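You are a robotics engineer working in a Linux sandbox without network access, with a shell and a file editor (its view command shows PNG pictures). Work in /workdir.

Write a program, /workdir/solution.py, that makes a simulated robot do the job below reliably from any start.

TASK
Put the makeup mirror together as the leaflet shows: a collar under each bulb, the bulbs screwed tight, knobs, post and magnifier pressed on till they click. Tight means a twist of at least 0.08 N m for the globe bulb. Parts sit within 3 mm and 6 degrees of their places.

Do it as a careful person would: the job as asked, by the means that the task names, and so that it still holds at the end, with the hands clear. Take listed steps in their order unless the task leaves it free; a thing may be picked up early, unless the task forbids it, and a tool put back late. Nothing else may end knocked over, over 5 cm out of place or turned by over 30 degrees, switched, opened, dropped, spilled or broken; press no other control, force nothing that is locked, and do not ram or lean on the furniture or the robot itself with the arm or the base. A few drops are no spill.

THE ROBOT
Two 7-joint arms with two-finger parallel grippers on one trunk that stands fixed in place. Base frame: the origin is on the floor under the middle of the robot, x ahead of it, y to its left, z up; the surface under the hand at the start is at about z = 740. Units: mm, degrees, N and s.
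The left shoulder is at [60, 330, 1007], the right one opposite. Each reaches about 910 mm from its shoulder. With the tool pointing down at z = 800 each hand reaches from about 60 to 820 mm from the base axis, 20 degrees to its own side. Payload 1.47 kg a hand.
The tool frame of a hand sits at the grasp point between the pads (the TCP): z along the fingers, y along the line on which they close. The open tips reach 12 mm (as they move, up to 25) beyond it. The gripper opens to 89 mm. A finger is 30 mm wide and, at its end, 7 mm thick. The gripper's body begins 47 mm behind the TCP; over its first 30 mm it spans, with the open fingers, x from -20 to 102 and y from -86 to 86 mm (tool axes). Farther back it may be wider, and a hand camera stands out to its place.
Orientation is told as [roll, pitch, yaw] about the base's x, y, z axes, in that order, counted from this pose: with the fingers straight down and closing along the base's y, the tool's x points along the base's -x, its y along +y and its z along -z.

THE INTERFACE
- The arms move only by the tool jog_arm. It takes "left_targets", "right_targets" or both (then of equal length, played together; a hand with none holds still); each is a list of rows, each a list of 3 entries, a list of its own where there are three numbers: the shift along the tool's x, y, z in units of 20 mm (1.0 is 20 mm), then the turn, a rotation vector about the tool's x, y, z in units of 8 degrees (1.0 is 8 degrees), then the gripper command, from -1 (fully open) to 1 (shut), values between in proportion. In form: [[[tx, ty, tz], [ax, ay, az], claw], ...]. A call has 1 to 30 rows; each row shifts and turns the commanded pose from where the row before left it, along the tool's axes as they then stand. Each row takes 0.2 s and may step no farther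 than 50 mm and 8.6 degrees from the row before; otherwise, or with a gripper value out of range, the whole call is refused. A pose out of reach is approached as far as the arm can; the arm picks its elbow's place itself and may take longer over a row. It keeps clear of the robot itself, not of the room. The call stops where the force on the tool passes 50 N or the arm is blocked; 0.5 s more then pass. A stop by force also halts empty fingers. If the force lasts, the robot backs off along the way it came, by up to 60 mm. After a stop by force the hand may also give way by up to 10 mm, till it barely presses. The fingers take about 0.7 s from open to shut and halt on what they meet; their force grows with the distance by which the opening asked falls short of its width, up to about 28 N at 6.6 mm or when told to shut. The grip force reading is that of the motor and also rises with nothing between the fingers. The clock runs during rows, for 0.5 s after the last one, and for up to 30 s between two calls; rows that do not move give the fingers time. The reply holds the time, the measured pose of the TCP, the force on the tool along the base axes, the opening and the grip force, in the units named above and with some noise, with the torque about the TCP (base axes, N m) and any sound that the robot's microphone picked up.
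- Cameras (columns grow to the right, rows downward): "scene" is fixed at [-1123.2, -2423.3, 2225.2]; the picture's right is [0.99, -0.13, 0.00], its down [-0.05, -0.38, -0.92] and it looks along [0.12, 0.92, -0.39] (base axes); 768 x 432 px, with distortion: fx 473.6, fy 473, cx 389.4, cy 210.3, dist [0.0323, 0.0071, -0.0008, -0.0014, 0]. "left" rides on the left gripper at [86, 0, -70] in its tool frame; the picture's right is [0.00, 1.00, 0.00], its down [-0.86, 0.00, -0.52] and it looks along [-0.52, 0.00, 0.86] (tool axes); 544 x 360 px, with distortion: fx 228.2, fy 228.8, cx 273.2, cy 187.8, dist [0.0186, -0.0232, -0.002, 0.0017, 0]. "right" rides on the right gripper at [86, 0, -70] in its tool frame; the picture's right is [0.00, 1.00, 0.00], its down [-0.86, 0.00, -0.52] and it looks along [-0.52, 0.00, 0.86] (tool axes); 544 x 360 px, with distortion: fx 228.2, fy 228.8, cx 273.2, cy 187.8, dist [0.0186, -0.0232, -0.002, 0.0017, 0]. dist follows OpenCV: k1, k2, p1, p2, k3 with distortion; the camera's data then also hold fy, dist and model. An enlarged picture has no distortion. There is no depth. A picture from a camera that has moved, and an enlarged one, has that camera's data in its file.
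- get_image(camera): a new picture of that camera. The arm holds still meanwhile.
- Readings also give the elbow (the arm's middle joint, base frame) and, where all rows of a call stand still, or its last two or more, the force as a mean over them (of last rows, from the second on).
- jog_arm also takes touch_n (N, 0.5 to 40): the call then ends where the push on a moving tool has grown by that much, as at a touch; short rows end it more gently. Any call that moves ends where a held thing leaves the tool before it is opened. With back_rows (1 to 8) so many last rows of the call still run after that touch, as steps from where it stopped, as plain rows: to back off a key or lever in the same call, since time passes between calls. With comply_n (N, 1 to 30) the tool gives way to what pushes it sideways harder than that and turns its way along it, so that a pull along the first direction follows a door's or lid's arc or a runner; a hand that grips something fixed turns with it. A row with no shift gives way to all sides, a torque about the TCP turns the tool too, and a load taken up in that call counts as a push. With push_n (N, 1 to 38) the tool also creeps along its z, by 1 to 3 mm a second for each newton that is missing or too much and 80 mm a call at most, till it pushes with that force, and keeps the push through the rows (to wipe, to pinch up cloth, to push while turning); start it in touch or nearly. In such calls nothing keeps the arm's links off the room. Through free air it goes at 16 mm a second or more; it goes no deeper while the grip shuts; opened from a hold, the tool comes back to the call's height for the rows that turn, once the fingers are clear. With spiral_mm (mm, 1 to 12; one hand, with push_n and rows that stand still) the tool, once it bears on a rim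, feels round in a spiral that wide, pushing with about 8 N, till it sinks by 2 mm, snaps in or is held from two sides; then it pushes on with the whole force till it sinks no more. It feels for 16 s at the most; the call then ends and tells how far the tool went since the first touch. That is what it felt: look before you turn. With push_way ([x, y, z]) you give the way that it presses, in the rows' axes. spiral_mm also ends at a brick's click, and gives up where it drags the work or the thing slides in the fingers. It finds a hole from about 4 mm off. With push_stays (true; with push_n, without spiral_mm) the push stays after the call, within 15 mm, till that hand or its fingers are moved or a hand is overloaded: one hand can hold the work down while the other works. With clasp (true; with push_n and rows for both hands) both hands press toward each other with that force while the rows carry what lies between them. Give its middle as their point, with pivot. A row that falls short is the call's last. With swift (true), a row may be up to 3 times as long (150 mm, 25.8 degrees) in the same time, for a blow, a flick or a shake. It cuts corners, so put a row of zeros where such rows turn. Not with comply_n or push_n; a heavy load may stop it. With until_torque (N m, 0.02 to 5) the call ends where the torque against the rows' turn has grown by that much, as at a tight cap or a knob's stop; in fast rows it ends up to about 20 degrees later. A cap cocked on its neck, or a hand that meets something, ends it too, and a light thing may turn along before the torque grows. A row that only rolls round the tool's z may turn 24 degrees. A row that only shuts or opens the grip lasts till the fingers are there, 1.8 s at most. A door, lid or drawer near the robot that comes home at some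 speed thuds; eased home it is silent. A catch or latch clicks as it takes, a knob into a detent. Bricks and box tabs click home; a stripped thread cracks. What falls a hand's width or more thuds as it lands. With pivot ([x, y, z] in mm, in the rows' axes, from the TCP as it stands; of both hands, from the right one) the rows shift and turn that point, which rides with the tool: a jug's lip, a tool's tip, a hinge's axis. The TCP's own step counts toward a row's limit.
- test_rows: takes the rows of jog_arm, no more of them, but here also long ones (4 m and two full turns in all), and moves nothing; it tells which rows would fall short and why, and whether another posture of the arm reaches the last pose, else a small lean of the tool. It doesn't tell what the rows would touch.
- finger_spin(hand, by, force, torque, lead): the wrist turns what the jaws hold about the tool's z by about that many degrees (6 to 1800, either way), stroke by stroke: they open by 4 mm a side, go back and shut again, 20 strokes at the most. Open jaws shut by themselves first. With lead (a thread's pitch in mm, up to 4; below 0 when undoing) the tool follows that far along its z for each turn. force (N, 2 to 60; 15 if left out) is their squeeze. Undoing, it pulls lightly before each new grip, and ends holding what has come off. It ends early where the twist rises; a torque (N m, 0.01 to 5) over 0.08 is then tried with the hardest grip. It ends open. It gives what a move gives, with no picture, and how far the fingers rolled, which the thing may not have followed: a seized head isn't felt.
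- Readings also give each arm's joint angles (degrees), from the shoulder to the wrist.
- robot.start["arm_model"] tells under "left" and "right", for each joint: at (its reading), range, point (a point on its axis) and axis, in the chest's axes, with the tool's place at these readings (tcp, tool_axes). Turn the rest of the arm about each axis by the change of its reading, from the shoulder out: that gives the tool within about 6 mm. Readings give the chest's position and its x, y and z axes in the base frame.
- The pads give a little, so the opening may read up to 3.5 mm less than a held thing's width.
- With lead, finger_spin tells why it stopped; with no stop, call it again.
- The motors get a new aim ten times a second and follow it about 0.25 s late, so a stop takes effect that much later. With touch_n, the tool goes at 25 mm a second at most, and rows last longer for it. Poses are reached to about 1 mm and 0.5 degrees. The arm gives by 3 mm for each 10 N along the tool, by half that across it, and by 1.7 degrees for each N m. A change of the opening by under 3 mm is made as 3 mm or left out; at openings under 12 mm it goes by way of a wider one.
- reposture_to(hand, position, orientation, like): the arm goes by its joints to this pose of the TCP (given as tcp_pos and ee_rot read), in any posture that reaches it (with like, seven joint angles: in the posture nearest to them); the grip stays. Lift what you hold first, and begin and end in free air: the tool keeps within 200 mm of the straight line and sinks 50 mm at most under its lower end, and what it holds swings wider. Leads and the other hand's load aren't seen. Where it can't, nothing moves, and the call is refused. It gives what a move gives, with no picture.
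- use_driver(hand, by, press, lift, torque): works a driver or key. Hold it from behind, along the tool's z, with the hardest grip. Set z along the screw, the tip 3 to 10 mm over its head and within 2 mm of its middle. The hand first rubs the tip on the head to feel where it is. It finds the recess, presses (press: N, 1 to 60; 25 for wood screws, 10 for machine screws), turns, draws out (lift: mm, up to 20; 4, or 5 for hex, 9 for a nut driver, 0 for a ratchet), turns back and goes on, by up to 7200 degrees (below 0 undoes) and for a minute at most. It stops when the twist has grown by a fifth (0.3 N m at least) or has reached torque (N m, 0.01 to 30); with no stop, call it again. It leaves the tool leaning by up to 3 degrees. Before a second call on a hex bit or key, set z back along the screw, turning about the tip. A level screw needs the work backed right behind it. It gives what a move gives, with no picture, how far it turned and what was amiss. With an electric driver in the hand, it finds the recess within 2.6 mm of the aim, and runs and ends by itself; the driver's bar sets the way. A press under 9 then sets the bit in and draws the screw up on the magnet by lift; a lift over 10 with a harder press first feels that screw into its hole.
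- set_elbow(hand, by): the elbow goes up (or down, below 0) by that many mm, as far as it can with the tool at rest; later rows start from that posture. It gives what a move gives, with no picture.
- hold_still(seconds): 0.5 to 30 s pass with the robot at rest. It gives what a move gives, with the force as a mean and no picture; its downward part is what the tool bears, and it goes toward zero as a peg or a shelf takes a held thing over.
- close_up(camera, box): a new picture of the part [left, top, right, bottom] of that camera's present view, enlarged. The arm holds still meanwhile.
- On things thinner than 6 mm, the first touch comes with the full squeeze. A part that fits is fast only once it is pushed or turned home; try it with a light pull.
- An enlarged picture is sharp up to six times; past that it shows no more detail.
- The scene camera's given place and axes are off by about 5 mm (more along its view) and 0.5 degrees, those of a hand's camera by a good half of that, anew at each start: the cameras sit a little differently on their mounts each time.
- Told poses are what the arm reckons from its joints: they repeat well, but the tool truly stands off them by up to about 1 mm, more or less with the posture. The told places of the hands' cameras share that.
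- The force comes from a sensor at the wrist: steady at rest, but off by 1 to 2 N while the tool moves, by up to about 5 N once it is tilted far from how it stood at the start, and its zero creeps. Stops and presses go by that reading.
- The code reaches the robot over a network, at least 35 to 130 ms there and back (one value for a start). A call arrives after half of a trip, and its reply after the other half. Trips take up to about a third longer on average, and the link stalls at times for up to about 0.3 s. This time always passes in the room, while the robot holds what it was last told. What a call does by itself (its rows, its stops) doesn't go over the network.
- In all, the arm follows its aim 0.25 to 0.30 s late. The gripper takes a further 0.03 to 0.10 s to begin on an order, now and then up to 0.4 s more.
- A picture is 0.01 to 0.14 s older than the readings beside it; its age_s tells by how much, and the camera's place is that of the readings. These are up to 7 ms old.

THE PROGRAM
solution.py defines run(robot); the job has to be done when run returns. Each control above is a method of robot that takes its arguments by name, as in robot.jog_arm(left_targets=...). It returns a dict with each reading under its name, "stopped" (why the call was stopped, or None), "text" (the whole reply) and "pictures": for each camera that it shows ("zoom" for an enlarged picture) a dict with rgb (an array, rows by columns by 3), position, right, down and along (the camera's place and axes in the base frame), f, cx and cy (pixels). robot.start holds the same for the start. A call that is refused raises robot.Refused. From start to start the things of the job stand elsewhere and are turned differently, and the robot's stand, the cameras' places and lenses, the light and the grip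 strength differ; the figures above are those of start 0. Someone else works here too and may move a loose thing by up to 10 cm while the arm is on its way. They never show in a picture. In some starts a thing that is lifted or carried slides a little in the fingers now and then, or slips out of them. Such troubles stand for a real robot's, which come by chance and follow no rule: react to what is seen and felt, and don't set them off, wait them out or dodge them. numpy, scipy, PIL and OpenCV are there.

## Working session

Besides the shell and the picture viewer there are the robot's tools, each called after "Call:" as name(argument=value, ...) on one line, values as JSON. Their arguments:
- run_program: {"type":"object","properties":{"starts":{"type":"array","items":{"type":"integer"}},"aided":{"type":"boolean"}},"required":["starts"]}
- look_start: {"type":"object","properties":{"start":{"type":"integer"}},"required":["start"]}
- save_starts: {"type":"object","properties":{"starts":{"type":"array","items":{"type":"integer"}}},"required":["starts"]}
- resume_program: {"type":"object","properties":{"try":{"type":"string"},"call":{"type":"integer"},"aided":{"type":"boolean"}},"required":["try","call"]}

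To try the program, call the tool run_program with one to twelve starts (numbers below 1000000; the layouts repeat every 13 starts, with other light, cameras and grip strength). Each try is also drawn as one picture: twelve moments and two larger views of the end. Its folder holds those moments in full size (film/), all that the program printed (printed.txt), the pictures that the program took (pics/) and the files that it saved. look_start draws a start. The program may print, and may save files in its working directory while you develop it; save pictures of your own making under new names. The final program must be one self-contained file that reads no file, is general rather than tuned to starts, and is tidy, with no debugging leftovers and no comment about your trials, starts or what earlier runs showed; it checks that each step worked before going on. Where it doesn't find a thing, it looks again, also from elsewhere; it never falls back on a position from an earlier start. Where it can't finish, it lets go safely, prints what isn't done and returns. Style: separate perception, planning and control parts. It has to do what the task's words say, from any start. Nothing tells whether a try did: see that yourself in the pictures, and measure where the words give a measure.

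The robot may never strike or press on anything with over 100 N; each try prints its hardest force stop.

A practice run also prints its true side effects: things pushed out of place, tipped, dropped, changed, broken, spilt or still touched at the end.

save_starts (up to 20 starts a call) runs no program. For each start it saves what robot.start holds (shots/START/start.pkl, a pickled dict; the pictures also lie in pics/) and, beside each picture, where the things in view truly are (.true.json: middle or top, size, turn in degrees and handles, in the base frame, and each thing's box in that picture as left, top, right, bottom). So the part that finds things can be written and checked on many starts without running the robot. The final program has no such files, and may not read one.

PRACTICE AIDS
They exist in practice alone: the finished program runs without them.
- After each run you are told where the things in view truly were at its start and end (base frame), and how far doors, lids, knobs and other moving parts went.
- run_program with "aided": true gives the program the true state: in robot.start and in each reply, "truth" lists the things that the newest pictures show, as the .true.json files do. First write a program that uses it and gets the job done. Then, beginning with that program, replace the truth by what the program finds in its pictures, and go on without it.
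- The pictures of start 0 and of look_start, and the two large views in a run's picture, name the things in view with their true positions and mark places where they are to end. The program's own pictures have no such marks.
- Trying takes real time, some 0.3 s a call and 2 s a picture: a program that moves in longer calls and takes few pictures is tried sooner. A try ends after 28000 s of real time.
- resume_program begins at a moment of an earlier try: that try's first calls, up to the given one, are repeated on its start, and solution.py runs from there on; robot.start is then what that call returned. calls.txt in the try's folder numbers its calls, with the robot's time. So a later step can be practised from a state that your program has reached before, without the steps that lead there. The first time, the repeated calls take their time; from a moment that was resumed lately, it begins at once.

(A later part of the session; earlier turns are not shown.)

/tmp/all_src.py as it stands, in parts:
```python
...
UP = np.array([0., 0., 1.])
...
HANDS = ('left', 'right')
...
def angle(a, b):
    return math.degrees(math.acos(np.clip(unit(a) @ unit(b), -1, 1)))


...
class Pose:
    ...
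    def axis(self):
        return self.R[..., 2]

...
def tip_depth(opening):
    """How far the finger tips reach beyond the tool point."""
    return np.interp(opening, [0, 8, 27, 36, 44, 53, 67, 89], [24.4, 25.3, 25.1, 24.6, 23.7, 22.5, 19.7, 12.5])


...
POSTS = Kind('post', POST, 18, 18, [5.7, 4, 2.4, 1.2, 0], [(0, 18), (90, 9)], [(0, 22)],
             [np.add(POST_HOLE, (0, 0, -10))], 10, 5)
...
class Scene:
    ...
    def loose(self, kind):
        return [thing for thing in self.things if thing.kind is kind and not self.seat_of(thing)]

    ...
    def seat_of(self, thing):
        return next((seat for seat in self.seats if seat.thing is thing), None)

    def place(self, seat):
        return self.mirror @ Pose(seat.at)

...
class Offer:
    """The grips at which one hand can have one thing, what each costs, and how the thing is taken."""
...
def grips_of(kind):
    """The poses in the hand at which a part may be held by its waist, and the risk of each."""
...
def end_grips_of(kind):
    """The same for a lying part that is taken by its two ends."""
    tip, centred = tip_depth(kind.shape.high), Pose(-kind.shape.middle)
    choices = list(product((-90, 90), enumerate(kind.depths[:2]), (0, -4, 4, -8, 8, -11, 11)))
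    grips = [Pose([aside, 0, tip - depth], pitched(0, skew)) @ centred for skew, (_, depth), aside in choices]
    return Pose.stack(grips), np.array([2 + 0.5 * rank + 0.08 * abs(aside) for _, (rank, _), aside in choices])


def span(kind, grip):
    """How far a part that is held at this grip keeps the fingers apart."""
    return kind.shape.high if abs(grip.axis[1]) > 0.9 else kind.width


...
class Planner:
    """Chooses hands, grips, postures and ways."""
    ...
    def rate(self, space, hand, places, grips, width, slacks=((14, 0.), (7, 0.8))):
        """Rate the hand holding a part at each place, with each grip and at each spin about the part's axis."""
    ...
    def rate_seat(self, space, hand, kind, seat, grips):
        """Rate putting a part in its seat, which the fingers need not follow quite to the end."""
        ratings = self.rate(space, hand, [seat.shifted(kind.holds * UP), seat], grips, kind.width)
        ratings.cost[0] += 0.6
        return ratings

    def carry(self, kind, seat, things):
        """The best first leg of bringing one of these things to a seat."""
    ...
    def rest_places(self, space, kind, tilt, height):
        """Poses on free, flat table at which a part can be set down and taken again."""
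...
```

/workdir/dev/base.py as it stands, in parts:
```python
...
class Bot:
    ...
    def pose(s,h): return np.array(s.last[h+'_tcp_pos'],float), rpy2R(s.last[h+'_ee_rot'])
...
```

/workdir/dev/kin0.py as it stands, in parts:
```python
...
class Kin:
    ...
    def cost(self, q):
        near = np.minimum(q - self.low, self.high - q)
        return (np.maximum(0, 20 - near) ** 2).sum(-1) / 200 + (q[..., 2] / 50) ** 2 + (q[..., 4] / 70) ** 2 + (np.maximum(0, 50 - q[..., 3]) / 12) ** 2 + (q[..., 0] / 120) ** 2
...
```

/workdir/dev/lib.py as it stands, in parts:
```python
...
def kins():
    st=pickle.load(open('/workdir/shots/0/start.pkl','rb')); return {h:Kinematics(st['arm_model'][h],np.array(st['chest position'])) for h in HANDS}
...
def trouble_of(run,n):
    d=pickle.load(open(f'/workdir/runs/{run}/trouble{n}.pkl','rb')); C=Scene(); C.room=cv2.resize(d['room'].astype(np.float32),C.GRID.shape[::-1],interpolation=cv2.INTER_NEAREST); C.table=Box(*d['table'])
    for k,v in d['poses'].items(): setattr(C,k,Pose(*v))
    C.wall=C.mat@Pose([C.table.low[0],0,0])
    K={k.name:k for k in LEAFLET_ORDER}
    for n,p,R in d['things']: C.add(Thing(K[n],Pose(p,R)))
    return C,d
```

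```bash
cd /workdir; sed -n 30,50p runs/018_start69/log.txt | cut -c1-200; sed -n 72,82p runs/018_start69/log.txt | cut -c1-200; sed -n 186,216p runs/018_start69/log.txt | grep -v travel | cut -c1-200; cat > /tmp/w5.py <<'E'
exec(open('/workdir/dev/lib.py').read())
C,d=trouble_of('018_start69',2); P=Planner(C,kins())
for t in C.things:
    if not C.seat_of(t) and t.pose.p[1]<0: print(t.kind.name,t.pose.p,t.pose.axis,t.waist)
print('holder',C.holder.p,'mirror',C.mirror.p,'mat',C.mat.p)
E
python3 /tmp/w5.py; cat dev/src/14_things.py
```

```text
[ 177] cand collar [ 632.5 -220. ] 5 0.61 [ 631.36 -219.63  749.07] 0.01
[ 181] cand collar [ 750.  -247.5] 4 0.63 [ 749.33 -247.76  748.88] 0.00
[ 185] cand collar [ 597.5 -335. ] 5 0.63 [ 597.37 -336.3   748.89] 0.01
[ 188] cand collar [ 750.  -397.5] 4 0.62 [ 749.51 -397.3   748.91] 0.01
[ 193] cand collar [ 670.  -402.5] 4 0.60 [ 669.91 -401.06  748.96] 0.01
[ 199] cand collar [ 692.5 -195. ] 5 0.58 [ 691.19 -193.31  748.96] 0.00
[ 202] cand post [ 577.5 -250. ] 4 0.39 [ 570.3  -256.67  758.  ] 91.05
[ 229]   travel right 0 [ 540.21 -248.72  906.55] err 0.68 5.42 [  1.  -5.   7. 147. -25.   8.  32.]
[ 231] cand close post [ 577.5 -250. ] 4 0.62 [ 569.8  -256.61  758.  ] 89.74
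[ 247] cand bulb [707.5 302.5] 4 0.89 [707.51 301.35 753.68] 0.66
[ 249] cand bulb [570.  257.5] 4 0.71 [549.84 227.12 768.99] 89.88
[ 253] cand bulb [757.5 355. ] 4 0.79 [780.95 393.68 768.99] 90.18
[ 257] cand bulb [612.5 365. ] 5 0.75 [576.47 357.97 768.99] 89.93
[ 259] cand bulb [777.5 220. ] 5 0.86 [775.84 220.76 753.42] 0.60
[ 260] cand bulb [502.5 200. ] 5 0.65 [489.78 160.68 760.02] 88.46
[ 264] cand magnifier [ 495. -305.] 3 0.64 [ 496.8  -305.27  749.02] 0.00
[ 266] cand knob [ 722.5 -325. ] 4 0.69 [ 722.28 -325.59  748.97] 0.00
[ 267] cand knob [ 530.  -457.5] 5 0.74 [ 531.05 -457.02  739.97] 0.00
[ 267] survey: mirror [667.81 -15.11 775.2 ] missing {}
[ 267] == call 70 collar [-120.   82.    0.] bring
[ 269]  plan left 2.81 final [ 631.36 -219.63  755.57] 0.01 tilt 29.99 30.14 grip [-9.   0.  22.1] open 50.00
[ 433]   aim [0. 0. 0.] err [0.39 0.1  0.33]
[ 441]   felt 2.38 [ 0.31 -0.21  2.38]
[ 448]   inspect collar 0.89 0.86 [-0.15 -0.43 -0.09] 0.38
[ 448] == call 123 collar [-120.    0.    0.] bring
[ 449]  plan right 1.98 final [ 597.37 -336.3   755.39] 0.01 tilt 19.99 20.04 grip [-9.   0.  22.1] open 50.00
[ 456]   travel right 0 [ 598.27 -336.3   834.23] err 0.44 1.10 [ -3.  14.   3. 131.  -1.  15.   0.]
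[ 457]   take 0.80 1.00 [ 0.82 -0.43  0.14] 0.01 [ 598.19 -336.73  755.52]
[ 467]   shut 0.00 [ 0.6  -0.27  0.03] [0.1 0.5 0.8]
[ 471] TROUBLE the fingers did not take it properly
[ 473] == call 132 collar [120.   0.   0.] survey
[ 478]   travel right 0 [ 317.71 -478.72  951.55] err 0.33 0.27 [-48. -57.   6. 170.  37.  48. -64.]
[1074]   inspect knob 0.87 1.00 [ 0.3  -0.2   1.76] 0.10
[1085]   press touch [ 0.09  0.44 -0.49] 0.13
[1092]   HEARD heard: snap
[1092]   push 15 [562.6 -66.1 815.3] [ -0.5   0.  105. ] F [-2.7 -1.4 15.1] idle [0.1 0.3 0.2]
[1095] == call 331 post [  0. -96. -10.] bring
[1103] TROUBLE no way was found to get at it
[1115] == call 332 post [  0. -96. -10.] survey
[1197] find_mirror 0.67281044 0.50 [667.25 -15.06 775.47]
[1198] holder [(0.61, 811, array([ 560., -215.])), (0.16, 802, array([799., 346.])), (0.3, 426, array([829.,  99.])), (0.19, 1024, array([788., 211.])), (0.15, 811, array([ 767., -169.])), (0.11, 789,
[1199] forget post [ 569.75 -256.59  757.97] 0.33
[1200] cand post [ 585.  -242.5] 4 0.35 [ 570.72 -257.19  757.99] 90.65
[1220] cand close post [ 585.  -242.5] 4 0.57 [ 569.93 -256.72  757.99] 89.51
[1220] survey: mirror [667.25 -15.06 775.47] missing {}
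[1220] == call 377 post [  0. -96. -10.] bring
[1227] TROUBLE no way was found to get at it
[1227] == call 377 post [  0. -96. -10.] survey
magnifier [ 496.8  -305.27  749.02] [ 0. -0.  1.] [ 496.8  -305.27  764.02]
post [ 569.75 -256.59  757.97] [ 0.76  0.65 -0.01] [ 583.47 -244.94  757.8 ]
holder [ 559.75 -215.26  763.01] mirror [668.06 -14.3  774.98] mat [672.54 -11.57 748.99]
FINGER_EDGES = Wires([np.array(edge) * [1, side, 1] for side in (1, -1) for edge in (
    [(-10.7, 44.45, 10.9), (13.3, 44.45, 10.9)], [(-14.2, 44.45, 6.9), (-14.2, 44.45, -13.1)],
    [(16.3, 47.45, 9.8), (16.3, 50.45, 9.8)], [(16.3, 51.45, 7.8), (16.3, 51.45, -4.2)])])

COLLAR = Turned([(12.7, 0), (17.2, 0), (18, 0.8), (18, 12.2), (17.2, 13), (12.7, 13), (11.2, 11.5), (11.2, 1.5)])
KNOB = Turned([(0, 0), (11.9, 0), (11.9, 15.1), (11.1, 15.9), (0, 15.9)])
POST = Turned([(0, 0), (5.85, 0), (5.85, 10), (8.85, 10), (8.85, 26), (3.85, 26), (3.85, 33), (2.9, 34), (0, 34)])
MAGNIFIER = Turned([(0, 0), (16, 0), (16, 9.8), (26, 9.8), (27, 10.8), (27, 19), (26, 20), (24.2, 20), (0, 20)],
                   smooth=(2, 3, 4, 5, 6))
BULB = Turned([(0, 0), (3.5, 0), (6, 2), (6, 15), (9.2, 16), (13.1, 24.8), (17.2, 28.8), (20, 35), (20, 46.6),
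               (17, 53.7), (12, 58.4), (5.5, 60.8), (0, 61.3)], smooth=(1, 2, 4, 5, 6, 7, 8, 9, 10, 11))
SOCKET = Turned([(7.2, 1), (8.2, 0), (11, 0), (11, 13), (10, 14), (8.6, 14), (7.2, 12.6)], smooth=(0, 1))
SHAFT = Turned([(0, 0), (3, 0), (3, 9.1), (2.1, 10), (0, 10)])

TABLE_Z, MAT_Z, HOLDER_Z, TRAY_Z, FACE_Z = 740., 749., 763., 767., 775.
MAT, TRAY, HOLDER = Box.slab(784, 336, 9), Box.slab(200, 132, 18), Box.slab(36, 36, 14)
FRAME, GLASS = Box.slab(304, 260, 26), Box([-88, -62, -1], [88, 118, 0])
SOCKETS = [(x, y, 0) for x in (-120, 120) for y in (-82, 0, 82)]
SHAFTS = [(-62, -102, 0), (62, -102, 0)]
POST_HOLE = (0, -96, 0)
FITTINGS = [(SOCKET, at) for at in SOCKETS] + [(SHAFT, at) for at in SHAFTS]
HOLE = ring(7)
BULB_LEAD, BULB_TURNS, TIGHT = 2.5, 6, 0.08     # the thread's pitch, the most turns to give, the twist asked for


@dataclass(eq=False)
class Kind:
    """One sort of part. Its shape stands on the origin, the way it sits in the finished mirror."""
    name: str
    shape: Turned
    waist: float    # the height at which it is gripped
    width: float    # its width there
    depths: list    # how far beyond the waist the finger tips may reach, the firmest grip first
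    rests: list     # how it rests on a flat top: (tilt, height of the waist)
    perches: list   # the same for the other ways in which it may be found
    seats: list     # its places in the mirror's frame
    meets: float    # how far above its place it first meets the mirror
    holds: float    # how far above its place it may be let go


COLLARS = Kind('collar', COLLAR, 6.5, 36, [4.2, 2.5, 1, -0.3], [(0, 6.5), (90, 18)], [(30, 15)], SOCKETS, 14, 4)
KNOBS = Kind('knob', KNOB, 8, 24, [5.7, 4, 2, 0], [(0, 8), (90, 12)], [(25, 12)], SHAFTS, 10, 4)
POSTS = Kind('post', POST, 18, 18, [5.7, 4, 2.4, 1.2, 0], [(0, 18), (90, 9)], [(0, 22)],
             [np.add(POST_HOLE, (0, 0, -10))], 10, 5)
MAGNIFIERS = Kind('magnifier', MAGNIFIER, 15, 54, [9, 6, 3], [(0, 15)], [(25, 19)],
                  [np.add(POST_HOLE, (0, 0, 16))], 8, 4)
BULBS = Kind('bulb', BULB, 41, 40, [11, 7, 4], [(70, 20), (90, 20)], [(0, 27), (0, 41)],
             np.add(SOCKETS, (0, 0, 0.5)), 13.5, 10)
LEAFLET_ORDER = [COLLARS, KNOBS, POSTS, MAGNIFIERS, BULBS]


@dataclass(eq=False)
class Thing:
    kind: Kind
    pose: Pose

    @property
    def waist(self):
        return self.pose([0, 0, self.kind.waist])


@dataclass(eq=False)
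class Seat:
    """One place in the mirror, the part that stands in it, and whether that part is fast."""
    kind: Kind
    at: np.ndarray
    below: object = None    # the seat that has to be finished first
    thing: Thing = None
    done: bool = False
    setbacks: int = 0


def resting(kind, waist, axis):
    """The pose of a part from the place of its waist and the direction of its axis."""
    return Pose.along(waist - kind.waist * unit(axis), axis)


def leaning(tilt, heading):
    """The direction that leans from the vertical by `tilt` toward `heading`."""
    return turn(UP, heading) @ turn([0, 1, 0], tilt) @ UP
```

```bash
cd /workdir; cat > /tmp/w5.py <<'E'
exec(open('/workdir/dev/lib.py').read())
C,d=trouble_of('018_start69',2); P=Planner(C,kins())
for s in C.seats:
    if s.thing: s.done=True
kind=POSTS; seat=C.place([s for s in C.seats if s.kind is POSTS][0]); thing=C.loose(POSTS)[0]
space=P.space(without=thing); offers=[]
for hand,(grips,risks) in product(HANDS,[grips_of(kind),end_grips_of(kind)]):
    takes=P.rate(space,hand,[thing.pose],grips,span(kind,grips[0])); c=takes.cost[0].min(-1)+risks
    print(hand,len(risks),np.isfinite(c).sum(),c.min()); offers.append(Offer(thing,hand,grips,c,takes))
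space=P.space(); grips=grips_of(kind)[0]
ends={h:P.rate_seat(space,h,kind,seat,grips) for h in HANDS}; to_go={h:p.cost.min((0,2)) for h,p in ends.items()}
pit=lambda g:np.degrees(np.arctan2(-g.axis[...,0],-g.axis[...,2])).round()
for h in HANDS: print(h,'to_go',{int(p):round(float(to_go[h][pit(grips)==p].min()),1) for p in np.unique(pit(grips)) if np.isfinite(to_go[h][pit(grips)==p].min())})
for rest in kind.rests:
    places=P.rest_places(space,kind,*rest); print(rest,len(places),np.unique([p([0,0,18]).round() for p in places],axis=0))
    if places:
      for h in HANDS:
        r=P.rate(space,h,places[:24],grips,kind.width).cost.min((0,2)); print(h,{int(p):round(float(r[pit(grips)==p].min()),1) for p in np.unique(pit(grips)) if np.isfinite(r[pit(grips)==p].min())})
E
python3 /tmp/w5.py
```

```text
left 1303 0 inf
left 28 6 3.6708834129552996
right 1303 0 inf
right 28 27 2.003884180887951
left to_go {-60: 3.1, -50: 2.1, -40: 1.4, -30: 0.8, -20: 0.4, -10: 0.1, 0: 0.0, 10: 0.1, 20: 0.4, 30: 0.8, 40: 1.4, 50: 2.2, 60: 3.7}
right to_go {-60: 3.2, -50: 2.1, -40: 1.4, -30: 0.8, -20: 0.3, -10: 0.1, 0: 0.0, 10: 0.1, 20: 0.4, 30: 0.8, 40: 1.4, 50: 2.2, 60: 3.8}
(0, 18) 8 [[ 360. -120.  758.]
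 [ 360.  -40.  758.]
 [ 360.   40.  758.]
 [ 360.  120.  758.]
 [ 420. -160.  758.]
 [ 420.  -80.  758.]
 [ 420.    0.  758.]
 [ 420.   80.  758.]]
left {-60: 3.0, -50: 2.1, -40: 1.3, -30: 0.8, -20: 0.4, -10: 0.1, 0: 0.0, 10: 0.1, 20: 0.4, 30: 0.8, 40: 1.3}
right {-60: 3.0, -50: 2.1, -40: 1.3, -30: 0.8, -20: 0.4, -10: 0.1, 0: 0.0, 10: 0.1, 20: 0.3, 30: 0.7, 40: 1.3}
(90, 9) 96 [[ 360. -120.  749.]
 [ 360.  -40.  749.]
 [ 360.   40.  749.]
 [ 360.  120.  749.]
 [ 420. -160.  749.]
 [ 420.  -80.  749.]
 [ 420.    0.  749.]
 [ 420.   80.  749.]]
left {-120: 0.8, -110: 0.4, -100: 0.1, -90: 0.0, -80: 0.1, -70: 0.4, -60: 0.8, -50: 1.4, 30: 3.0, 40: 2.1, 50: 1.4, 60: 0.8, 70: 0.4, 80: 0.1, 90: 0.0, 100: 0.1, 110: 0.4, 120: 0.8}
right {-120: 0.8, -110: 0.4, -100: 0.1, -90: 0.0, -80: 0.1, -70: 0.4, -60: 0.8, -50: 1.3, 30: 3.0, 40: 2.1, 50: 1.4, 60: 0.8, 70: 0.4, 80: 0.1, 90: 0.0, 100: 0.1, 110: 0.4, 120: 0.8}
```

```bash
cd /workdir; cat >> /tmp/w5.py <<'E'
def gd(k,g):
    w=g([0,0,k.waist]); return 'p%.0f x%.1f d%.1f'%(math.degrees(math.atan2(-g.axis[0],-g.axis[2])),w[0],tip_depth(k.width)-w[2])
up=P.rate(space,'right',P.rest_places(space,kind,0,18)[:1],grips,18).cost.min((0,2))
ly=P.rate(space,'right',P.rest_places(space,kind,90,9)[:12],grips,18).cost.min((0,2))
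for i in np.flatnonzero(np.isfinite(ly)&(np.isfinite(up)|np.isfinite(to_go['right']))): print(gd(kind,grips[i]),round(ly[i],1),round(up[i],1),round(to_go['right'][i],1),round(grips_of(kind)[1][i],1))
L=P.carry(kind,seat,[thing]); print(L.cost)
E
python3 /tmp/w5.py | tail -n 12
```

```text
p-50 x6.0 d0.0 1.4 2.1 inf 3.5
p30 x-9.0 d4.0 3.2 0.8 inf 0.9
p30 x-9.0 d2.4 3.2 0.8 inf 1.5
p30 x-12.5 d2.4 3.3 0.8 inf 2.1
p30 x-9.0 d1.2 3.2 0.8 inf 2.0
p30 x-12.5 d1.2 3.2 0.8 inf 2.6
p30 x-6.0 d0.0 3.2 0.8 1.4 2.5
p30 x-9.0 d0.0 3.2 0.8 inf 2.6
p40 x-6.0 d1.2 2.2 1.4 inf 1.8
p40 x-6.0 d0.0 2.2 1.4 inf 2.5
p40 x-9.0 d0.0 2.2 1.4 inf 2.6
inf
```

```bash
cd /workdir; cat >> /tmp/w5.py <<'E'
of=Planner.few
def few(space,kind,place,grips,costs):
    r=of(space,kind,place,grips,costs); print('few',angle(place.axis,UP),[(gd(kind,grips[i]),round(float(costs[i]),1)) for i in r]); return r
Planner.few=staticmethod(few)
L=P.carry(kind,seat,[thing]); print(L.cost)
E
python3 /tmp/w5.py | tail -n 10
```

```text
inf
few 0.0 [('p-0 x0.0 d5.7', 0.0), ('p10 x0.0 d5.7', 0.7), ('p20 x0.0 d5.7', 1.0), ('p-10 x-9.0 d5.7', 1.5), ('p30 x3.0 d5.7', 1.6), ('p-20 x0.0 d5.7', 2.0), ('p40 x6.0 d5.7', 2.3)]
few 0.0 [('p-0 x0.0 d5.7', 0.0), ('p10 x0.0 d5.7', 0.7), ('p20 x0.0 d5.7', 1.0), ('p-10 x-9.0 d5.7', 1.5), ('p30 x3.0 d5.7', 1.6), ('p-20 x0.0 d5.7', 2.0), ('p40 x6.0 d5.7', 2.4)]
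few 0.0 [('p-0 x0.0 d6.2', 2.0)]
few 0.0 [('p-180 x-11.0 d6.2', 3.7)]
few 89.99999999999999 [('p-0 x0.0 d5.7', 0.0)]
few 89.99999999999999 [('p-0 x0.0 d5.7', 0.0)]
few 89.99999999999999 [('p-0 x0.0 d6.2', 2.0), ('p-180 x0.0 d6.2', 2.0)]
few 89.99999999999999 [('p-180 x-11.0 d6.2', 3.7), ('p-0 x11.0 d4.5', 4.5)]
inf
```

```bash
cd /workdir; sed -n 240,262p runs/018_start71/log.txt | cut -c1-200; grep -v travel runs/018_start71/log.txt | sed -n '/1535\] TROUBLE/,/2584\] TROUBLE/p' | grep -v "stroke\|tighten" | cut -c1-170
```

```text
[1391]  plan left 3.44 final [744.19 405.87 761.71] 67.48 tilt 7.48 59.69 grip [ 0.    0.   17.15] open 54.00
[1402]   travel right 0 [ 270. -300. 1080.] err 0.33 0.59 [  8. -53.   0. 139.   0.  94.   8.]
[1409]   travel left 0 [743.64 408.03 833.72] err 0.50 0.74 [ -9.  52.  -1.  61.   9.  66. -88.]
[1413]   take 0.77 1.00 [ 0.48 -4.75 -0.01] 0.56 [745.07 401.2  761.74]
[1425]   shut 39.40 [0.5  0.23 0.76] [0.1 0.  0.3]
[1452]   travel left 1 [761.82  90.58 878.99] err 0.51 1.30 [-12.  50.  38. 103.   5. -23. 144.]
[1453]   grip bulb 0.66 [1.34 0.17 0.65] 1.43 loose 0.66 [1.34 0.17 0.65] 1.43 
[1456]   sight [np.float64(1.0)] 0.44 [-7.22  3.33 -0.82] own 0.45 [-0.32 -0.06 -0.01] [766.87  86.47 773.5 ]
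[1457]  replan 9.96 1.00 3.29 True
[1460]   REFUSED 4 [752.87  94.99 880.48] [-11.8  49.9  38.2 103.2   6.3 -23.  142.7] [  21.96   47.05  -19.12   96.85  -48.06  -36.33 -136.  ]
[1461]   REFUSED 3 [771.05  99.02 865.92] [-11.8  49.9  38.2 103.2   6.3 -23.  142.7] [  5.08  48.47   9.54 100.02 -20.88 -29.66   3.35]
[1474]   REFUSED 3 [752.87  94.99 880.48] [  5.8  48.5   8.7  99.8 -21.1 -29.6   4.3] [  21.96   47.05  -19.12   96.85  -48.06  -36.33 -136.  ]
[1490]   travel left 0 [752.87  94.99 880.48] err 0.45 1.88 [  22.   47.  -19.   97.  -48.  -36. -136.]
[1492]   grip bulb 0.65 [ 0.13 -0.09  0.1 ] 0.35 loose 0.65 [ 0.13 -0.09  0.1 ] 0.35 
[1495]   sight [np.float64(1.0)] 0.45 [ 1.36  0.26 -1.1 ] own 0.48 [-0.14 -0.17 -0.01] [768.09  86.56 773.22]
[1510]   aim [0. 0. 0.] err [-0.8  -0.98 -1.08]
[1515]   felt 10.98 [ 0.77 -0.17 10.98]
[1523]   push 7 [754.8  94.8 835.2] [ -0.1 -61.7 -31. ] F [-0.9 -0.3  5.9] idle [ 0.  -1.1 -0.9]
[1523]   pushed 10.97 [ 1.52 -0.65 10.96]
[1535]   inspect bulb 0.27 0.89 [-0.04 -0.03 10.24] 1.56
[1535] TROUBLE it does not stand in its seat
[1535] == call 442 bulb [120.   82.    0.5] survey
[1546]   travel left 1 [ 270.  260. 1080.] err 0.73 0.19 [ 15. -51.   2. 138.   2.  93.  16.]
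[1535] TROUBLE it does not stand in its seat
[1535] == call 442 bulb [120.   82.    0.5] survey
[1622] find_mirror 0.610336 0.46 [688.2  -33.06 774.67]
[1624] holder [(0.58, 770, array([ 592., -240.])), (0.26, 426, array([843.,  76.])), (0.16, 426, array([866., 307.])), (0.14, 578, array([ 653., -209.])), (0.22, 426, arr
[1624] forget bulb [510.57 300.83 768.99] 0.34
[1624] forget bulb [584.26 338.38 760.01] 0.31
[1629] cand bulb [547.5 300. ] 4 0.44 [509.04 300.25 768.97] 90.04
[1651] cand close bulb [547.5 300. ] 4 0.44 [512.5  299.38 755.58] 70.10
[1652] cand bulb [587.5 375. ] 5 0.35 [585.69 338.63 759.99] 91.09
[1658] cand close bulb [587.5 375. ] 5 0.55 [584.17 338.51 760.02] 87.37
[1659] cand bulb [847.5  37.5] 2 0.54 [887.17  36.16 768.98] 88.98
[1661] cand bulb [692.5  77.5] 4 0.19 [696.89  88.22 760.69] 1.24
[1679] cand close bulb [692.5  77.5] 4 0.22 [696.84 127.73 794.69] 87.62
[1681] cand bulb [ 592.5 -152.5] 5 0.20 [ 641.02 -174.6   794.67] 89.89
[1692] cand close bulb [ 592.5 -152.5] 5 0.23 [ 602.08 -194.01  794.67] 90.43
[1693] cand bulb [267.5  57.5] 1 0.41 [285.69  90.83 760.61] 82.97
[1708] cand close bulb [267.5  57.5] 1 0.27 [276.92  82.73 745.98] 69.97
[1709] cand bulb [ 590. -230.] 4 0.19 [ 584.86 -266.85  754.94] 70.41
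[1725] cand close bulb [ 590. -230.] 4 0.23 [ 572.53 -270.47  755.54] 75.26
[1727] cand bulb [770.  80.] 4 0.24 [802.43  53.55 794.67] 90.64
[1729] cand bulb [610.   87.5] 5 0.17 [613.35 136.35 794.68] 89.97
[1730] cand bulb [ 760. -160.] 4 0.19 [ 778.21 -190.98  794.68] 89.96
[1731] cand bulb [807.5 307.5] 3 0.30 [847.89 300.89 771.34] 81.23
[1732] cand bulb [ 260. -295.] 1 0.35 [ 264.01 -332.89  745.98] 69.98
[1734] cand bulb [ 682.5 -152.5] 4 0.18 [ 674.98 -190.97  779.67] 68.80
[1734] cand bulb [272.5 162.5] 1 0.33 [232.   140.84 760.  ] 89.99
[1734] survey: mirror [688.2  -33.06 774.67] missing {'bulb': 1}
[1734] == call 509 bulb [120.   82.    0.5] bring
[1736]  plan right 3.54 final [448.8  211.97 760.75] 88.97 tilt 38.97 49.95 grip [ 0.    0.   13.15] open 54.00
[1763]   take 0.78 1.00 [-0.91 -0.02 -0.  ] 1.86 [449.19 211.69 760.63]
[1774]   shut 39.80 [ 0.95 -0.32 -0.63] [ 0.4  0.6 -0.9]
[1796]   grip bulb 0.76 [ 1.06 -0.25  0.83] 1.79 loose 0.76 [ 1.06 -0.25  0.83] 1.79 
[1799]   sight [np.float64(1.0)] 0.77 [ 0.85 -1.33  0.34] own 0.77 [-0. -0.  0.] [ 766.29 -157.5   775.13]
[1813]   aim [0. 0. 0.] err [-0.13 -0.42  0.63]
[1820]   felt 9.03 [-0.62  0.4   9.03]
[1827]   inspect bulb 0.63 0.94 [-0.07 -0.03  8.95] 1.06
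[1827] == call 530 bulb [120.   82.    0.5] secure
[1827]  screw plan right 1.42 120 20.10
[1839]   inspect bulb 0.89 1.00 [-0.04 -0.12  9.16] 1.46
[2172]   inspect bulb 0.89 1.00 [-0.1  -0.08  1.54] 1.28
[2172] == call 588 bulb [-120.     0.     0.5] bring
[2174]  plan left 5.34 STAGE [592.24 378.66 761.91] 87.37 tilt 7.37 10.00 grip [ 0.    0.   13.15] open 54.00
[2193]   take 0.68 1.00 [-0.56 -5.3  -0.01] 1.98 [590.88 373.55 760.74]
[2193] == call 594 bulb [-120.     0.     0.5] bring
[2195]  plan left 5.57 STAGE [590.88 373.55 760.74] 88.98 tilt 8.98 10.00 grip [ 0.    0.   13.15] open 54.00
[2203]   take 0.68 1.00 [0.41 0.06 0.  ] 0.65 [591.08 373.64 761.16]
[2214]   shut 39.40 [-0.71 -0.43  0.13] [ 0.1 -0.6 -0.1]
[2229]   grip bulb 0.61 [ 1.15 -0.28  0.24] 1.62 loose 0.61 [ 1.15 -0.28  0.24] 1.62 
[2249] == call 608 bulb [-120.     0.     0.5] bring
[2251]  plan left 2.23 final [460.25  59.96 758.67] 69.79 tilt 29.79 39.86 grip [ 0.    0.   13.15] open 54.00
[2260]   take 0.75 1.00 [-0.29  1.28  0.81] 7.18 [461.39  59.6  764.12]
[2260] == call 612 bulb [120.    0.    0.5] bring
[2262]  plan left 1.79 final [461.39  59.6  764.12] 62.68 tilt 32.68 29.85 grip [ 0.    0.   13.15] open 54.00
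[2269]   take 0.75 1.00 [-0.27  0.12  0.3 ] 0.46 [461.27  59.7  764.71]
[2280]   shut 39.40 [-0.03  0.1   0.67] [ 0.  -0.6 -0.5]
[2300]   grip bulb 0.42 [ 1.14 -0.23  0.43] 0.67 loose 0.67 [ 4.   -0.19 -0.15] 6.00 SLIP
[2305]   sight [np.float64(1.0), np.float64(1.0), np.float64(1.0)] 0.53 [-2.72  4.7  -0.69] own 0.66 [-0.12  0.   -0.  ] [ 681.51 -149.6   774.22]
[2306]  replan 8.47 6.76 1.13 True
[2317]   grip bulb 0.63 [-0.13 -0.03 -0.02] 0.23 loose 0.63 [-0.13 -0.03 -0.02] 0.23 
[2321]   sight [np.float64(1.0), np.float64(1.0), np.float64(0.79)] 0.48 [ 0.28 -0.05 -0.56] own 0.40 [-0.02 -0.08 -0.  ] [ 681.78 -149.73  774.35]
[2326]   sight [np.float64(1.0), np.float64(1.0)] 0.57 [-0.36 -0.6  -1.28] own 0.58 [-0.08 -0.03 -0.01] [ 681.07 -150.23  773.62]
[2341]   aim [0. 0. 0.] err [ 0.24 -0.32  0.4 ]
[2348]   felt 7.22 [ 0.25 -0.73  7.22]
[2354]   inspect bulb 0.68 0.92 [0.03 0.1  7.18] 0.98
[2354] == call 644 bulb [120.    0.    0.5] secure
[2354]  screw plan right 0.75 165 0.15
[2367]   inspect bulb 0.32 1.00 [ 0.06  0.08 11.5 ] 0.44
[2367] TROUBLE it does not stand in its seat
[2367] == call 649 bulb [-120.   -82.     0.5] survey
[2445] find_mirror 0.5863613 0.35 [687.43 -33.15 773.94]
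[2446] holder [(0.61, 852, array([ 592., -240.])), (0.15, 426, array([844.,  73.])), (0.15, 592, array([861., 296.])), (0.17, 582, array([846.,   3.])), (0.17, 1722, arra
[2446] forget collar [ 682.22 -152.76  773.42] 0.27
[2449] cand collar [ 682.5 -152.5] 5 0.24 [ 679.76 -158.65  778.15] 3.78
[2475] cand close collar [ 682.5 -152.5] 5 0.14 [ 665.38 -165.19  791.94] 88.81
[2476] cand collar [ 750.  -132.5] 5 0.27 [ 763.98 -122.32  791.94] 84.99
[2487] cand close collar [ 750.  -132.5] 5 0.32 [ 765.81 -137.29  791.93] 88.45
[2492] cand bulb [545.  297.5] 5 0.46 [508.7  301.39 768.99] 88.47
[2514] cand close bulb [545.  297.5] 5 0.40 [512.38 300.72 753.62] 64.57
[2515] cand bulb [687.5  82.5] 4 0.20 [681.1  121.79 793.94] 89.11
[2532] cand close bulb [687.5  82.5] 4 0.25 [732.58 113.52 779.91] 70.51
[2534] cand bulb [615.  85.] 5 0.19 [613.72  96.21 760.08] 3.83
[2546] cand close bulb [615.  85.] 5 0.28 [614.33 133.2  792.98] 96.07
[2547] cand bulb [842.5 290. ] 3 0.45 [862.36 263.17 767.04] 96.31
[2565] cand close bulb [842.5 290. ] 3 0.20 [872.54 291.37 768.96] 90.81
[2566] cand bulb [767.5  80. ] 4 0.27 [804.12  57.54 793.93] 91.18
[2575] cand close bulb [767.5  80. ] 4 0.24 [742.54 113.64 779.92] 69.85
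[2576] cand bulb [797.5 307.5] 4 0.35 [849.79 323.29 785.18] 100.30
[2577] cand bulb [ 582.5 -245. ] 4 0.21 [ 571.34 -216.33  768.96] 90.50
[2579] cand bulb [ 602.5 -142.5] 5 0.22 [ 601.51 -144.38  759.65] 1.05
[2581] cand bulb [ 685. -155.] 5 0.75 [ 683.27 -153.44  783.79] 1.38
[2581] cand bulb [270.  -17.5] 3 0.29 [281.16  19.85 745.98] 70.21
[2582] cand bulb [270.  80.] 2 0.39 [279.14  40.24 746.58] 61.14
[2583] cand bulb [ 255.  -297.5] 2 0.34 [ 258.   -296.85  724.75] 5.31
[2583] cand bulb [842.5  80. ] 2 0.29 [863.45  55.36 768.97] 89.86
[2584] cand bulb [837.5   0. ] 2 0.27 [861.85  15.31 768.97] 89.03
[2584] survey: mirror [687.43 -33.15 773.94] missing {'collar': 1, 'bulb': 1}
[2584] == call 718 collar [120.   0.   0.] bring
[2584] TROUBLE none was found
```

```bash
cd /workdir; grep -h "calibrate\|true_mount" runs/018_start71/log.txt | cut -c1-220; grep -h "sight" runs/018_start71/log.txt | sed 's/np.float64//g' | cut -c1-170; cat dev/pic.py; cat dev/src/20_view.py
```

```text
[  22] calibrate right 0.96 [ 92.76  -0.28 -75.22]
[  64] calibrate left 0.67 [ 87.96  -2.72 -60.88]
[ 123] true_mount [np.float64(0.79), np.float64(0.84), np.float64(0.8)] [610.59  88.83   6.3   -0.03] 183.33 [ 0.04  0.01 -0.04 -0.05  0.    0.04]
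[ 151] true_mount [np.float64(0.81), np.float64(0.83), np.float64(0.79)] [ 601.71 -150.77   -0.24   -0.13] 182.91 [-0.14  0.01  0.17  0.12 -0.03 -0.13]
[ 380]   sight [(1.0)] 0.82 [-0.31 -0.41  0.16] own 0.82 [-0.  0.  0.] [774.46  83.16 774.32]
[ 445]   sight [(0.85), (1.0), (1.0)] 0.70 [ 0.58 -0.36  0.14] own 0.81 [-0. -0. -0.] [ 765.46 -157.02  774.34]
[ 513]   sight [(1.0), (0.6), (1.0)] 0.73 [-0.15  0.34  0.4 ] own 0.79 [-0.07 -0.3  -0.  ] [692.57  86.01 774.82]
[ 578]   sight [(1.0), (1.0), (1.0)] 0.75 [-0.94 -0.41  1.  ] own 0.84 [-0.15  0.13 -0.  ] [ 683.71 -154.15  775.45]
[ 824]   sight [(1.0), (1.0), (0.58)] 0.79 [ 0.81 -0.77 -0.24] own 0.87 [ 0.03 -0.02  0.  ] [ 601.32 -150.28  774.3 ]
[ 904]   sight [(1.0), (1.0), (1.0)] 0.75 [ 0.91 -0.38  0.02] own 0.80 [ 0.01  0.   -0.  ] [610.61  89.2  774.77]
[ 967]   sight [(1.0), (1.0), (1.0)] 0.75 [-0.31  0.1   0.95] own 0.68 [-0.6  -0.19 -0.  ] [587.22  32.03 775.76]
[1096]   sight [(1.0), (0.89), (1.0)] 0.74 [1.64 0.41 0.56] own 0.63 [ 0.64 -0.29 -0.  ] [584.07 -91.74 775.26]
[1198]   sight [(1.0), (1.0), (1.0)] 0.83 [-0.4  -0.21  0.47] own 0.65 [-0.27 -0.19  0.  ] [591.83 -30.42 765.19]
[1320]   sight [(1.0), (1.0), (1.0)] 0.75 [0.21 0.29 0.17] own 0.75 [-0.09  0.14  0.  ] [592.09 -30.01 790.9 ]
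[1456]   sight [(1.0)] 0.44 [-7.22  3.33 -0.82] own 0.45 [-0.32 -0.06 -0.01] [766.87  86.47 773.5 ]
[1495]   sight [(1.0)] 0.45 [ 1.36  0.26 -1.1 ] own 0.48 [-0.14 -0.17 -0.01] [768.09  86.56 773.22]
[1799]   sight [(1.0)] 0.77 [ 0.85 -1.33  0.34] own 0.77 [-0. -0.  0.] [ 766.29 -157.5   775.13]
[2305]   sight [(1.0), (1.0), (1.0)] 0.53 [-2.72  4.7  -0.69] own 0.66 [-0.12  0.   -0.  ] [ 681.51 -149.6   774.22]
[2321]   sight [(1.0), (1.0), (0.79)] 0.48 [ 0.28 -0.05 -0.56] own 0.40 [-0.02 -0.08 -0.  ] [ 681.78 -149.73  774.35]
[2326]   sight [(1.0), (1.0)] 0.57 [-0.36 -0.6  -1.28] own 0.58 [-0.08 -0.03 -0.01] [ 681.07 -150.23  773.62]
# usage: pic.py run call call ...   -> sheet of the pictures taken at those calls (ranges a-b allowed)
import sys,glob,cv2,numpy as np
run='/workdir/runs/'+sys.argv[1]
calls=[l.split() for l in open(run+'/calls.txt') if l[0].isdigit()]
nums=[int(c[0]) for c in calls if c[3] in('close_up','get_image')]
pics=sorted((p for p in glob.glob(run+'/pics/*.png') if not p.split('/')[-1].startswith('000')),key=lambda p:int(p.split('/')[-1].split('_')[0]))
want=[]
for a in sys.argv[2:]:
    lo,_,hi=a.partition('-'); want+=range(int(lo),int(hi or lo)+1)
print(len(nums),len(pics))
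sel=[(n,p) for n,p in zip(nums,pics) if n in want]
cs=[]
for n,p in sel:
    im=cv2.resize(cv2.imread(p),(408,270),interpolation=cv2.INTER_AREA)[::-1,::-1].copy(); cv2.putText(im,f'{n} {p.split("/")[-1]}',(3,264),0,.45,(0,255,255),1); cs.append(im)
cols=min(3,len(cs))
while len(cs)%cols: cs.append(cs[0]*0)
cv2.imwrite('/tmp/z.png',np.vstack([np.hstack(cs[i:i+cols]) for i in range(0,len(cs),cols)]))
# ---------------------------------------------------------------- perception

NARROWING = (2, 1.4, 1, .6, .4, .3)     # how far from a contour its edges are sought, round after round


class View:
    """A picture together with the place of the camera and of the hand that took it."""

    def __init__(self, picture, told_mount, mount, opening, hand=None):
        self.hand = hand
        self.tool = camera_pose(picture) @ told_mount.inverse()
        self.camera = self.tool @ mount
        self.opening = opening
        self.rgb = picture['rgb']
        self.height, self.width = self.rgb.shape[:2]
        self.focal = np.array([picture['f'], picture.get('fy', picture['f'])])
        self.centre = np.array([picture['cx'], picture['cy']])
        self.dist = np.array(picture.get('dist', np.zeros(5)), float)
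        self.tone = cv2.GaussianBlur(np.log(self.rgb.astype(np.float32) + 30), (0, 0), 1.1)
        self.slopes = [cv2.Sobel(self.tone, -1, dx, 1 - dx, scale=1 / 8) for dx in (1, 0)]

    def project(self, points):
        local = (np.asarray(points, float) - self.camera.p) @ self.camera.R
        flat = local[..., :2] / np.maximum(local[..., 2:], 1e-3)
        if self.dist.any():
            k1, k2, p1, p2, k3 = self.dist
            x, y = flat[..., 0], flat[..., 1]
            r2 = np.minimum(x * x + y * y, 2.5)
            gain = 1 + r2 * (k1 + r2 * (k2 + r2 * k3))
            flat = np.stack([x * gain + 2 * p1 * x * y + p2 * (r2 + 2 * x * x),
                             y * gain + 2 * p2 * x * y + p1 * (r2 + 2 * y * y)], -1)
        return flat * self.focal + self.centre

    def placed(self, tool, mount, opening):
        """The same picture and lens with the hand somewhere else."""
        view = copy(self)
        view.tool, view.camera, view.opening = tool, tool @ mount, opening
        return view

    def on_plane(self, pixel, point, normal):
        """The point of a plane that a pixel shows; the normal is on the camera's side."""
        flat = cv2.undistortPoints(np.reshape((pixel - self.centre) / self.focal, (1, 1, 2)), np.eye(3), self.dist)
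        ray = self.camera.R @ [*flat.ravel(), 1]
        return self.camera.p + ray * ((point - self.camera.p) @ normal) / min(ray @ normal, -1e-3)

    def scale(self, points):
        """Pixels per mm at these points."""
        return self.focal[0] / np.maximum((points - self.camera.p) @ self.camera.axis, 1)

    def inside(self, pixels, margin=2):
        return ((pixels > margin) & (pixels < [self.width - 1 - margin, self.height - 1 - margin])).all(-1)

    def behind_fingers(self, points):
        to_tool = self.tool.inverse()
        points, eye = to_tool(points), to_tool(self.camera.p)
        return np.any([box.hides(points, eye) for box in finger_boxes(self.opening)], 0)

    @cached_property
    def unmasked(self):
        """The pixels that look past the fingers."""
        flat = (np.stack(np.indices((self.width, self.height)), -1).swapaxes(0, 1) - self.centre) / self.focal
        hidden = self.behind_fingers(self.camera(np.dstack([flat, np.ones(flat.shape[:2])]) * 300))
        free = ~ndimage.binary_dilation(hidden, iterations=4)
        free[[0, -1]], free[:, [0, -1]] = False, False
        return free.astype(np.float32)

    def open_at(self, pixels):
        return sample(self.unmasked, pixels) > 0.99

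    def edge_strength(self, pixels, normals):
        """How fast the colour changes across the normals, with edges that run another way played down."""
        du, dv = (sample(s, pixels) for s in self.slopes)
        across = ((du * normals[..., :1] + dv * normals[..., 1:]) ** 2).sum(-1)
        total = (du * du + dv * dv).sum(-1) + 1e-9
        return np.sqrt(across) * (across / total) ** 2


def camera_pose(picture):
    axes = np.array([picture['right'], picture['down'], picture['along']]).T
    return Pose(picture['position'], Rotation.from_matrix(axes).as_matrix())


def sample(image, pixels):
    """The values of an image at an array of pixels."""
    flat = np.clip(pixels, -10, 1e4).astype(np.float32).reshape(-1, 2)
    rows = np.resize(flat, (len(flat) // 256 + 1, 256, 2))
    values = cv2.remap(image, rows, None, cv2.INTER_LINEAR, borderMode=cv2.BORDER_REPLICATE)
    return values.reshape(-1, *image.shape[2:])[:len(flat)].reshape(pixels.shape[:-1] + image.shape[2:])


def saturate(strength):
    """Edge strength as a figure from 0 (grain) to 1 (a clear edge)."""
    return strength ** 2 / (strength ** 2 + 0.02 ** 2)


class Outline:
    """The contour of a shape at a pose, as far as one view shows it."""

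    def __init__(self, view, shape, pose, spacing=0.8, screens=()):
        local, tangents = shape.contour(pose.inverse()(view.camera.p), spacing)
        points, tangents = pose(local), tangents @ pose.R.T
        keep = view.inside(view.project(points))
        if shape is not FINGER_EDGES:
            keep &= ~view.behind_fingers(points)
        for other, place in screens:
            into = place.inverse()
            keep[keep] = ~other.hides(into(points[keep]), into(view.camera.p))
        self.view, self.points, self.share = view, points[keep], keep.mean() if len(keep) else 0
        self.pixels = view.project(self.points)
        self.normals = unit(view.project(self.points + 0.1 * tangents[keep]) - self.pixels)[:, ::-1] * [1, -1]

    def match(self, width):
        """For each point: how far along its normal the nearest edge lies (mm), how sure and how exact that is."""
        scale = self.view.scale(self.points)
        reach = int(2.5 * width * scale.mean()) + 2
        steps = np.arange(-reach, reach + 1.)
        strength = self.view.edge_strength(self.pixels[:, None] + steps[:, None] * self.normals[:, None],
                                           self.normals[:, None])
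        before, here, after = strength[:, :-2], strength[:, 1:-1], strength[:, 2:]
        peak = (here >= before) & (here > after)
        fraction = np.clip(0.5 * (after - before) / np.maximum(2 * here - before - after, 1e-9), -1, 1)
        offsets = (steps[1:-1] + fraction) / scale[:, None]
        spread = np.maximum(width, 0.6 / scale)
        weights = peak * saturate(here) * np.exp(-0.5 * (offsets / spread[:, None]) ** 2)
        best = np.arange(len(weights)), weights.argmax(1)
        return offsets[best], weights[best], spread

    def jacobian(self, pivot):
        """How a shift and a turn about the pivot move each point along its normal (mm)."""
        across = self.normals @ self.view.camera.R[:, :2].T
        rays = self.points - self.view.camera.p
        rays /= (rays @ self.view.camera.axis)[:, None]
        gradient = across - (across * rays).sum(1, keepdims=True) * self.view.camera.axis
        return np.hstack([gradient, np.cross(self.points - pivot, gradient)])


@dataclass
class Fit:
    pose: Pose
    score: float        # the mean agreement of the contour with the edges, from 0 to 1
    share: float = 1.   # the part of the contour that is in sight
    points: int = 1

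    @property
    def evidence(self):
        """Agreement beyond chance, summed, so that a fit gains by each edge that it explains."""
        return (self.score - 0.18) * self.points


def fit_contour(views, shape, pose, shift, tilt, widths=(1., .6, .35, .2, .2), screens=(), spacing=0.8, spin=1e-3):
    """Move a shape till its contour lies on the edges of the views.

    `shift` (mm along the base axes), `tilt` and `spin` (degrees) tell how far the given pose is trusted.
    """
    prior = np.diag(1 / np.r_[np.broadcast_to(shift, 3), np.radians([tilt, tilt, spin])] ** 2)
    prior[3:, 3:] = pose.R @ prior[3:, 3:] @ pose.R.T
    moved = np.zeros(6)
    for width in widths:
        outlines = [Outline(v, shape, pose, spacing, screens) for v in views]
        outlines = [o for o in outlines if len(o.points) > 5]
        if not outlines:
            return Fit(pose, 0, 0)
        offsets, weights, spread = np.hstack([o.match(width) for o in outlines])
        rows = np.vstack([o.jacobian(pose.p) for o in outlines])
        step, trust = np.zeros(6), weights
        for _ in range(3):
            weighted = rows * (trust / (4 * spread ** 2))[:, None]
            step = np.linalg.solve(weighted.T @ rows + prior, weighted.T @ offsets - prior @ moved)
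            trust = weights / (1 + ((offsets - rows @ step) / (0.6 * spread)) ** 2)
        moved += step
        pose = Pose(pose.p + step[:3], Rotation.from_rotvec(step[3:]).as_matrix() @ pose.R)
    return Fit(pose, np.average(weights, weights=spread ** -2), max(o.share for o in outlines), len(weights))


class Sweep:
    """Slides contours over a picture to find where they lie on its edges."""
    WAYS = 12

    def __init__(self, view, near):
        self.view = view
        self.shrink = min(1., 1.6 / view.scale(near))
        tone = cv2.resize(view.tone, None, fx=self.shrink, fy=self.shrink, interpolation=cv2.INTER_AREA)
        du, dv = (cv2.Sobel(tone, -1, dx, 1 - dx, scale=1 / 8) for dx in (1, 0))
        total = (du * du + dv * dv).sum(-1) + 1e-9
        self.maps = []
        for a in np.arange(self.WAYS) * np.pi / self.WAYS:
            across = ((du * np.cos(a) + dv * np.sin(a)) ** 2).sum(-1)
            edges = saturate(0.5 * np.sqrt(across) * (across / total) ** 3).astype(np.float32)
            self.maps.append(cv2.GaussianBlur(edges, (0, 0), 0.8))

    def best(self, shape, pose, radius, screens=(), spacing=1.6, normal=UP):
        """The pose, slid across the normal by up to about `radius`, that meets most edges."""
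        outline = Outline(self.view, shape, pose, spacing, screens)
        if len(outline.points) < 8:
            return Fit(pose, 0, 0)
        reach = int(radius * self.view.scale(pose.p) * self.shrink) + 1
        spots = np.round((outline.pixels + 0.5) * self.shrink - 0.5).astype(int)
        ways = np.round(np.arctan2(*outline.normals.T[::-1]) / np.pi * self.WAYS).astype(int) % self.WAYS
        total = np.zeros((2 * reach + 1, 2 * reach + 1), np.float32)
        for (u, v), way in zip(spots, ways):
            patch = self.maps[way][max(v - reach, 0):v + reach + 1, max(u - reach, 0):u + reach + 1]
            top, left = max(reach - v, 0), max(reach - u, 0)
            total[top:top + patch.shape[0], left:left + patch.shape[1]] += patch
        row, col = np.unravel_index(total.argmax(), total.shape)
        middle = outline.points.mean(0)
        pixel = self.view.project(middle) + np.array([col - reach, row - reach]) / self.shrink
        pose = pose.shifted(self.view.on_plane(pixel, middle, normal) - middle)
        return Fit(pose, total.max() / len(spots), outline.share, len(spots))


def locate(shape, guesses, views, radius, shift, tilt, spin=1e-3, screens=(), normal=UP, few=6):
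    """The best fit of a shape that lies within `radius` of one of the guessed poses.

    The first view picks among the guesses; all views then refine the best few.
    """
    sweep = Sweep(views[0], guesses[0].p)
    swept = [sweep.best(shape, guess, radius, screens, normal=normal) for guess in guesses]
    swept.sort(key=lambda fit: -fit.evidence)
    fits = [fit_contour(views, shape, fit.pose, shift, tilt, NARROWING, screens, 1.2, spin) for fit in swept[:few]]
    return max(fits, key=lambda fit: fit.evidence)


def find_mount(views):
    """The camera's true place on the hand, from enlarged views of the two open finger tips."""
    tool, ray = views[0].tool, unit(views[0].tool.p - views[0].camera.p)
    sweeps, fits = [Sweep(view, tool.p) for view in views], []
    for depth in range(-6, 7, 3):
        middle = np.mean([sweep.best(FINGER_EDGES, tool.shifted(depth * ray), 9, spacing=.8).pose.p
                          for sweep in sweeps], 0)
        fits.append(fit_contour(views, FINGER_EDGES, Pose(middle, tool.R), 4, .35, (2, 1.5, 1, .6, .3, .2, .15),
                                spin=.35))
    fit = max(fits, key=lambda f: f.score)
    return replace(fit, pose=fit.pose.inverse() @ views[0].camera)


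def true_mount(views, socket):
    """The camera's place on the hand, tilted so that a socket stays put in views between which the hand was spun."""
    mount = views[0].tool.inverse() @ views[0].camera
    fits = [locate(SOCKET, [socket], [view], 8, (3, 3, .05), .1) for view in views]
    rows = np.vstack([np.c_[np.eye(2), view.tool.R[:2, :2]] for view in views])
    seen = np.concatenate([fit.pose.p[:2] for fit in fits])
    solution = np.linalg.lstsq(rows, seen, rcond=None)[0]
    depth = views[0].tool.inverse()(socket(SOCKET.middle))[2]
    note('true_mount', [round(f.score, 2) for f in fits], solution, depth, rows @ solution - seen)  # DBG
    if min(fit.score for fit in fits) < 0.35 or np.abs(rows @ solution - seen).max() > 1:
        return mount
    return mount.turned(swing([*solution[2:], depth], UP), np.zeros(3))


def find_grip(kind, expected, view, trust):
    """Where a part truly sits in the hand; the view and the poses are in the hand's frame.

    A fit far from the expected pose is believed only if it is better by `trust`.
    """
    waist = expected([0, 0, kind.waist])
    ray = unit(view.camera.p - waist)

    def merit(fit):
        slide = np.linalg.norm(fit.pose([0, 0, kind.waist]) - waist)
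        return fit.score - 0.002 * (slide + angle(fit.pose.axis, expected.axis))

    steady, fits = fit_contour([view], kind.shape, expected, (.7, 1, .5), 1.5, (1.5, 1, .6, .4, .3, .3)), []
    for tilt in range(-48, 49, 8):
        guesses = [expected.turned(turn([0, 1, 0], tilt), waist).shifted(depth * ray) for depth in range(-9, 10, 3)]
        fits.append(locate(kind.shape, guesses, [view], 14, (4, 1, 4), 6, normal=ray, few=1))
    slipped = max((fit for fit in fits if fit.evidence > steady.evidence), key=merit, default=steady)
    note('  grip', kind.name, steady.score, steady.pose.p - expected.p, angle(steady.pose.axis, expected.axis), 'loose', slipped.score, slipped.pose.p - expected.p, angle(slipped.pose.axis, expected.axis), 'SLIP' * bool(merit(slipped) > merit(steady) + trust))  # DBG
    return slipped if merit(slipped) > merit(steady) + trust else steady
```

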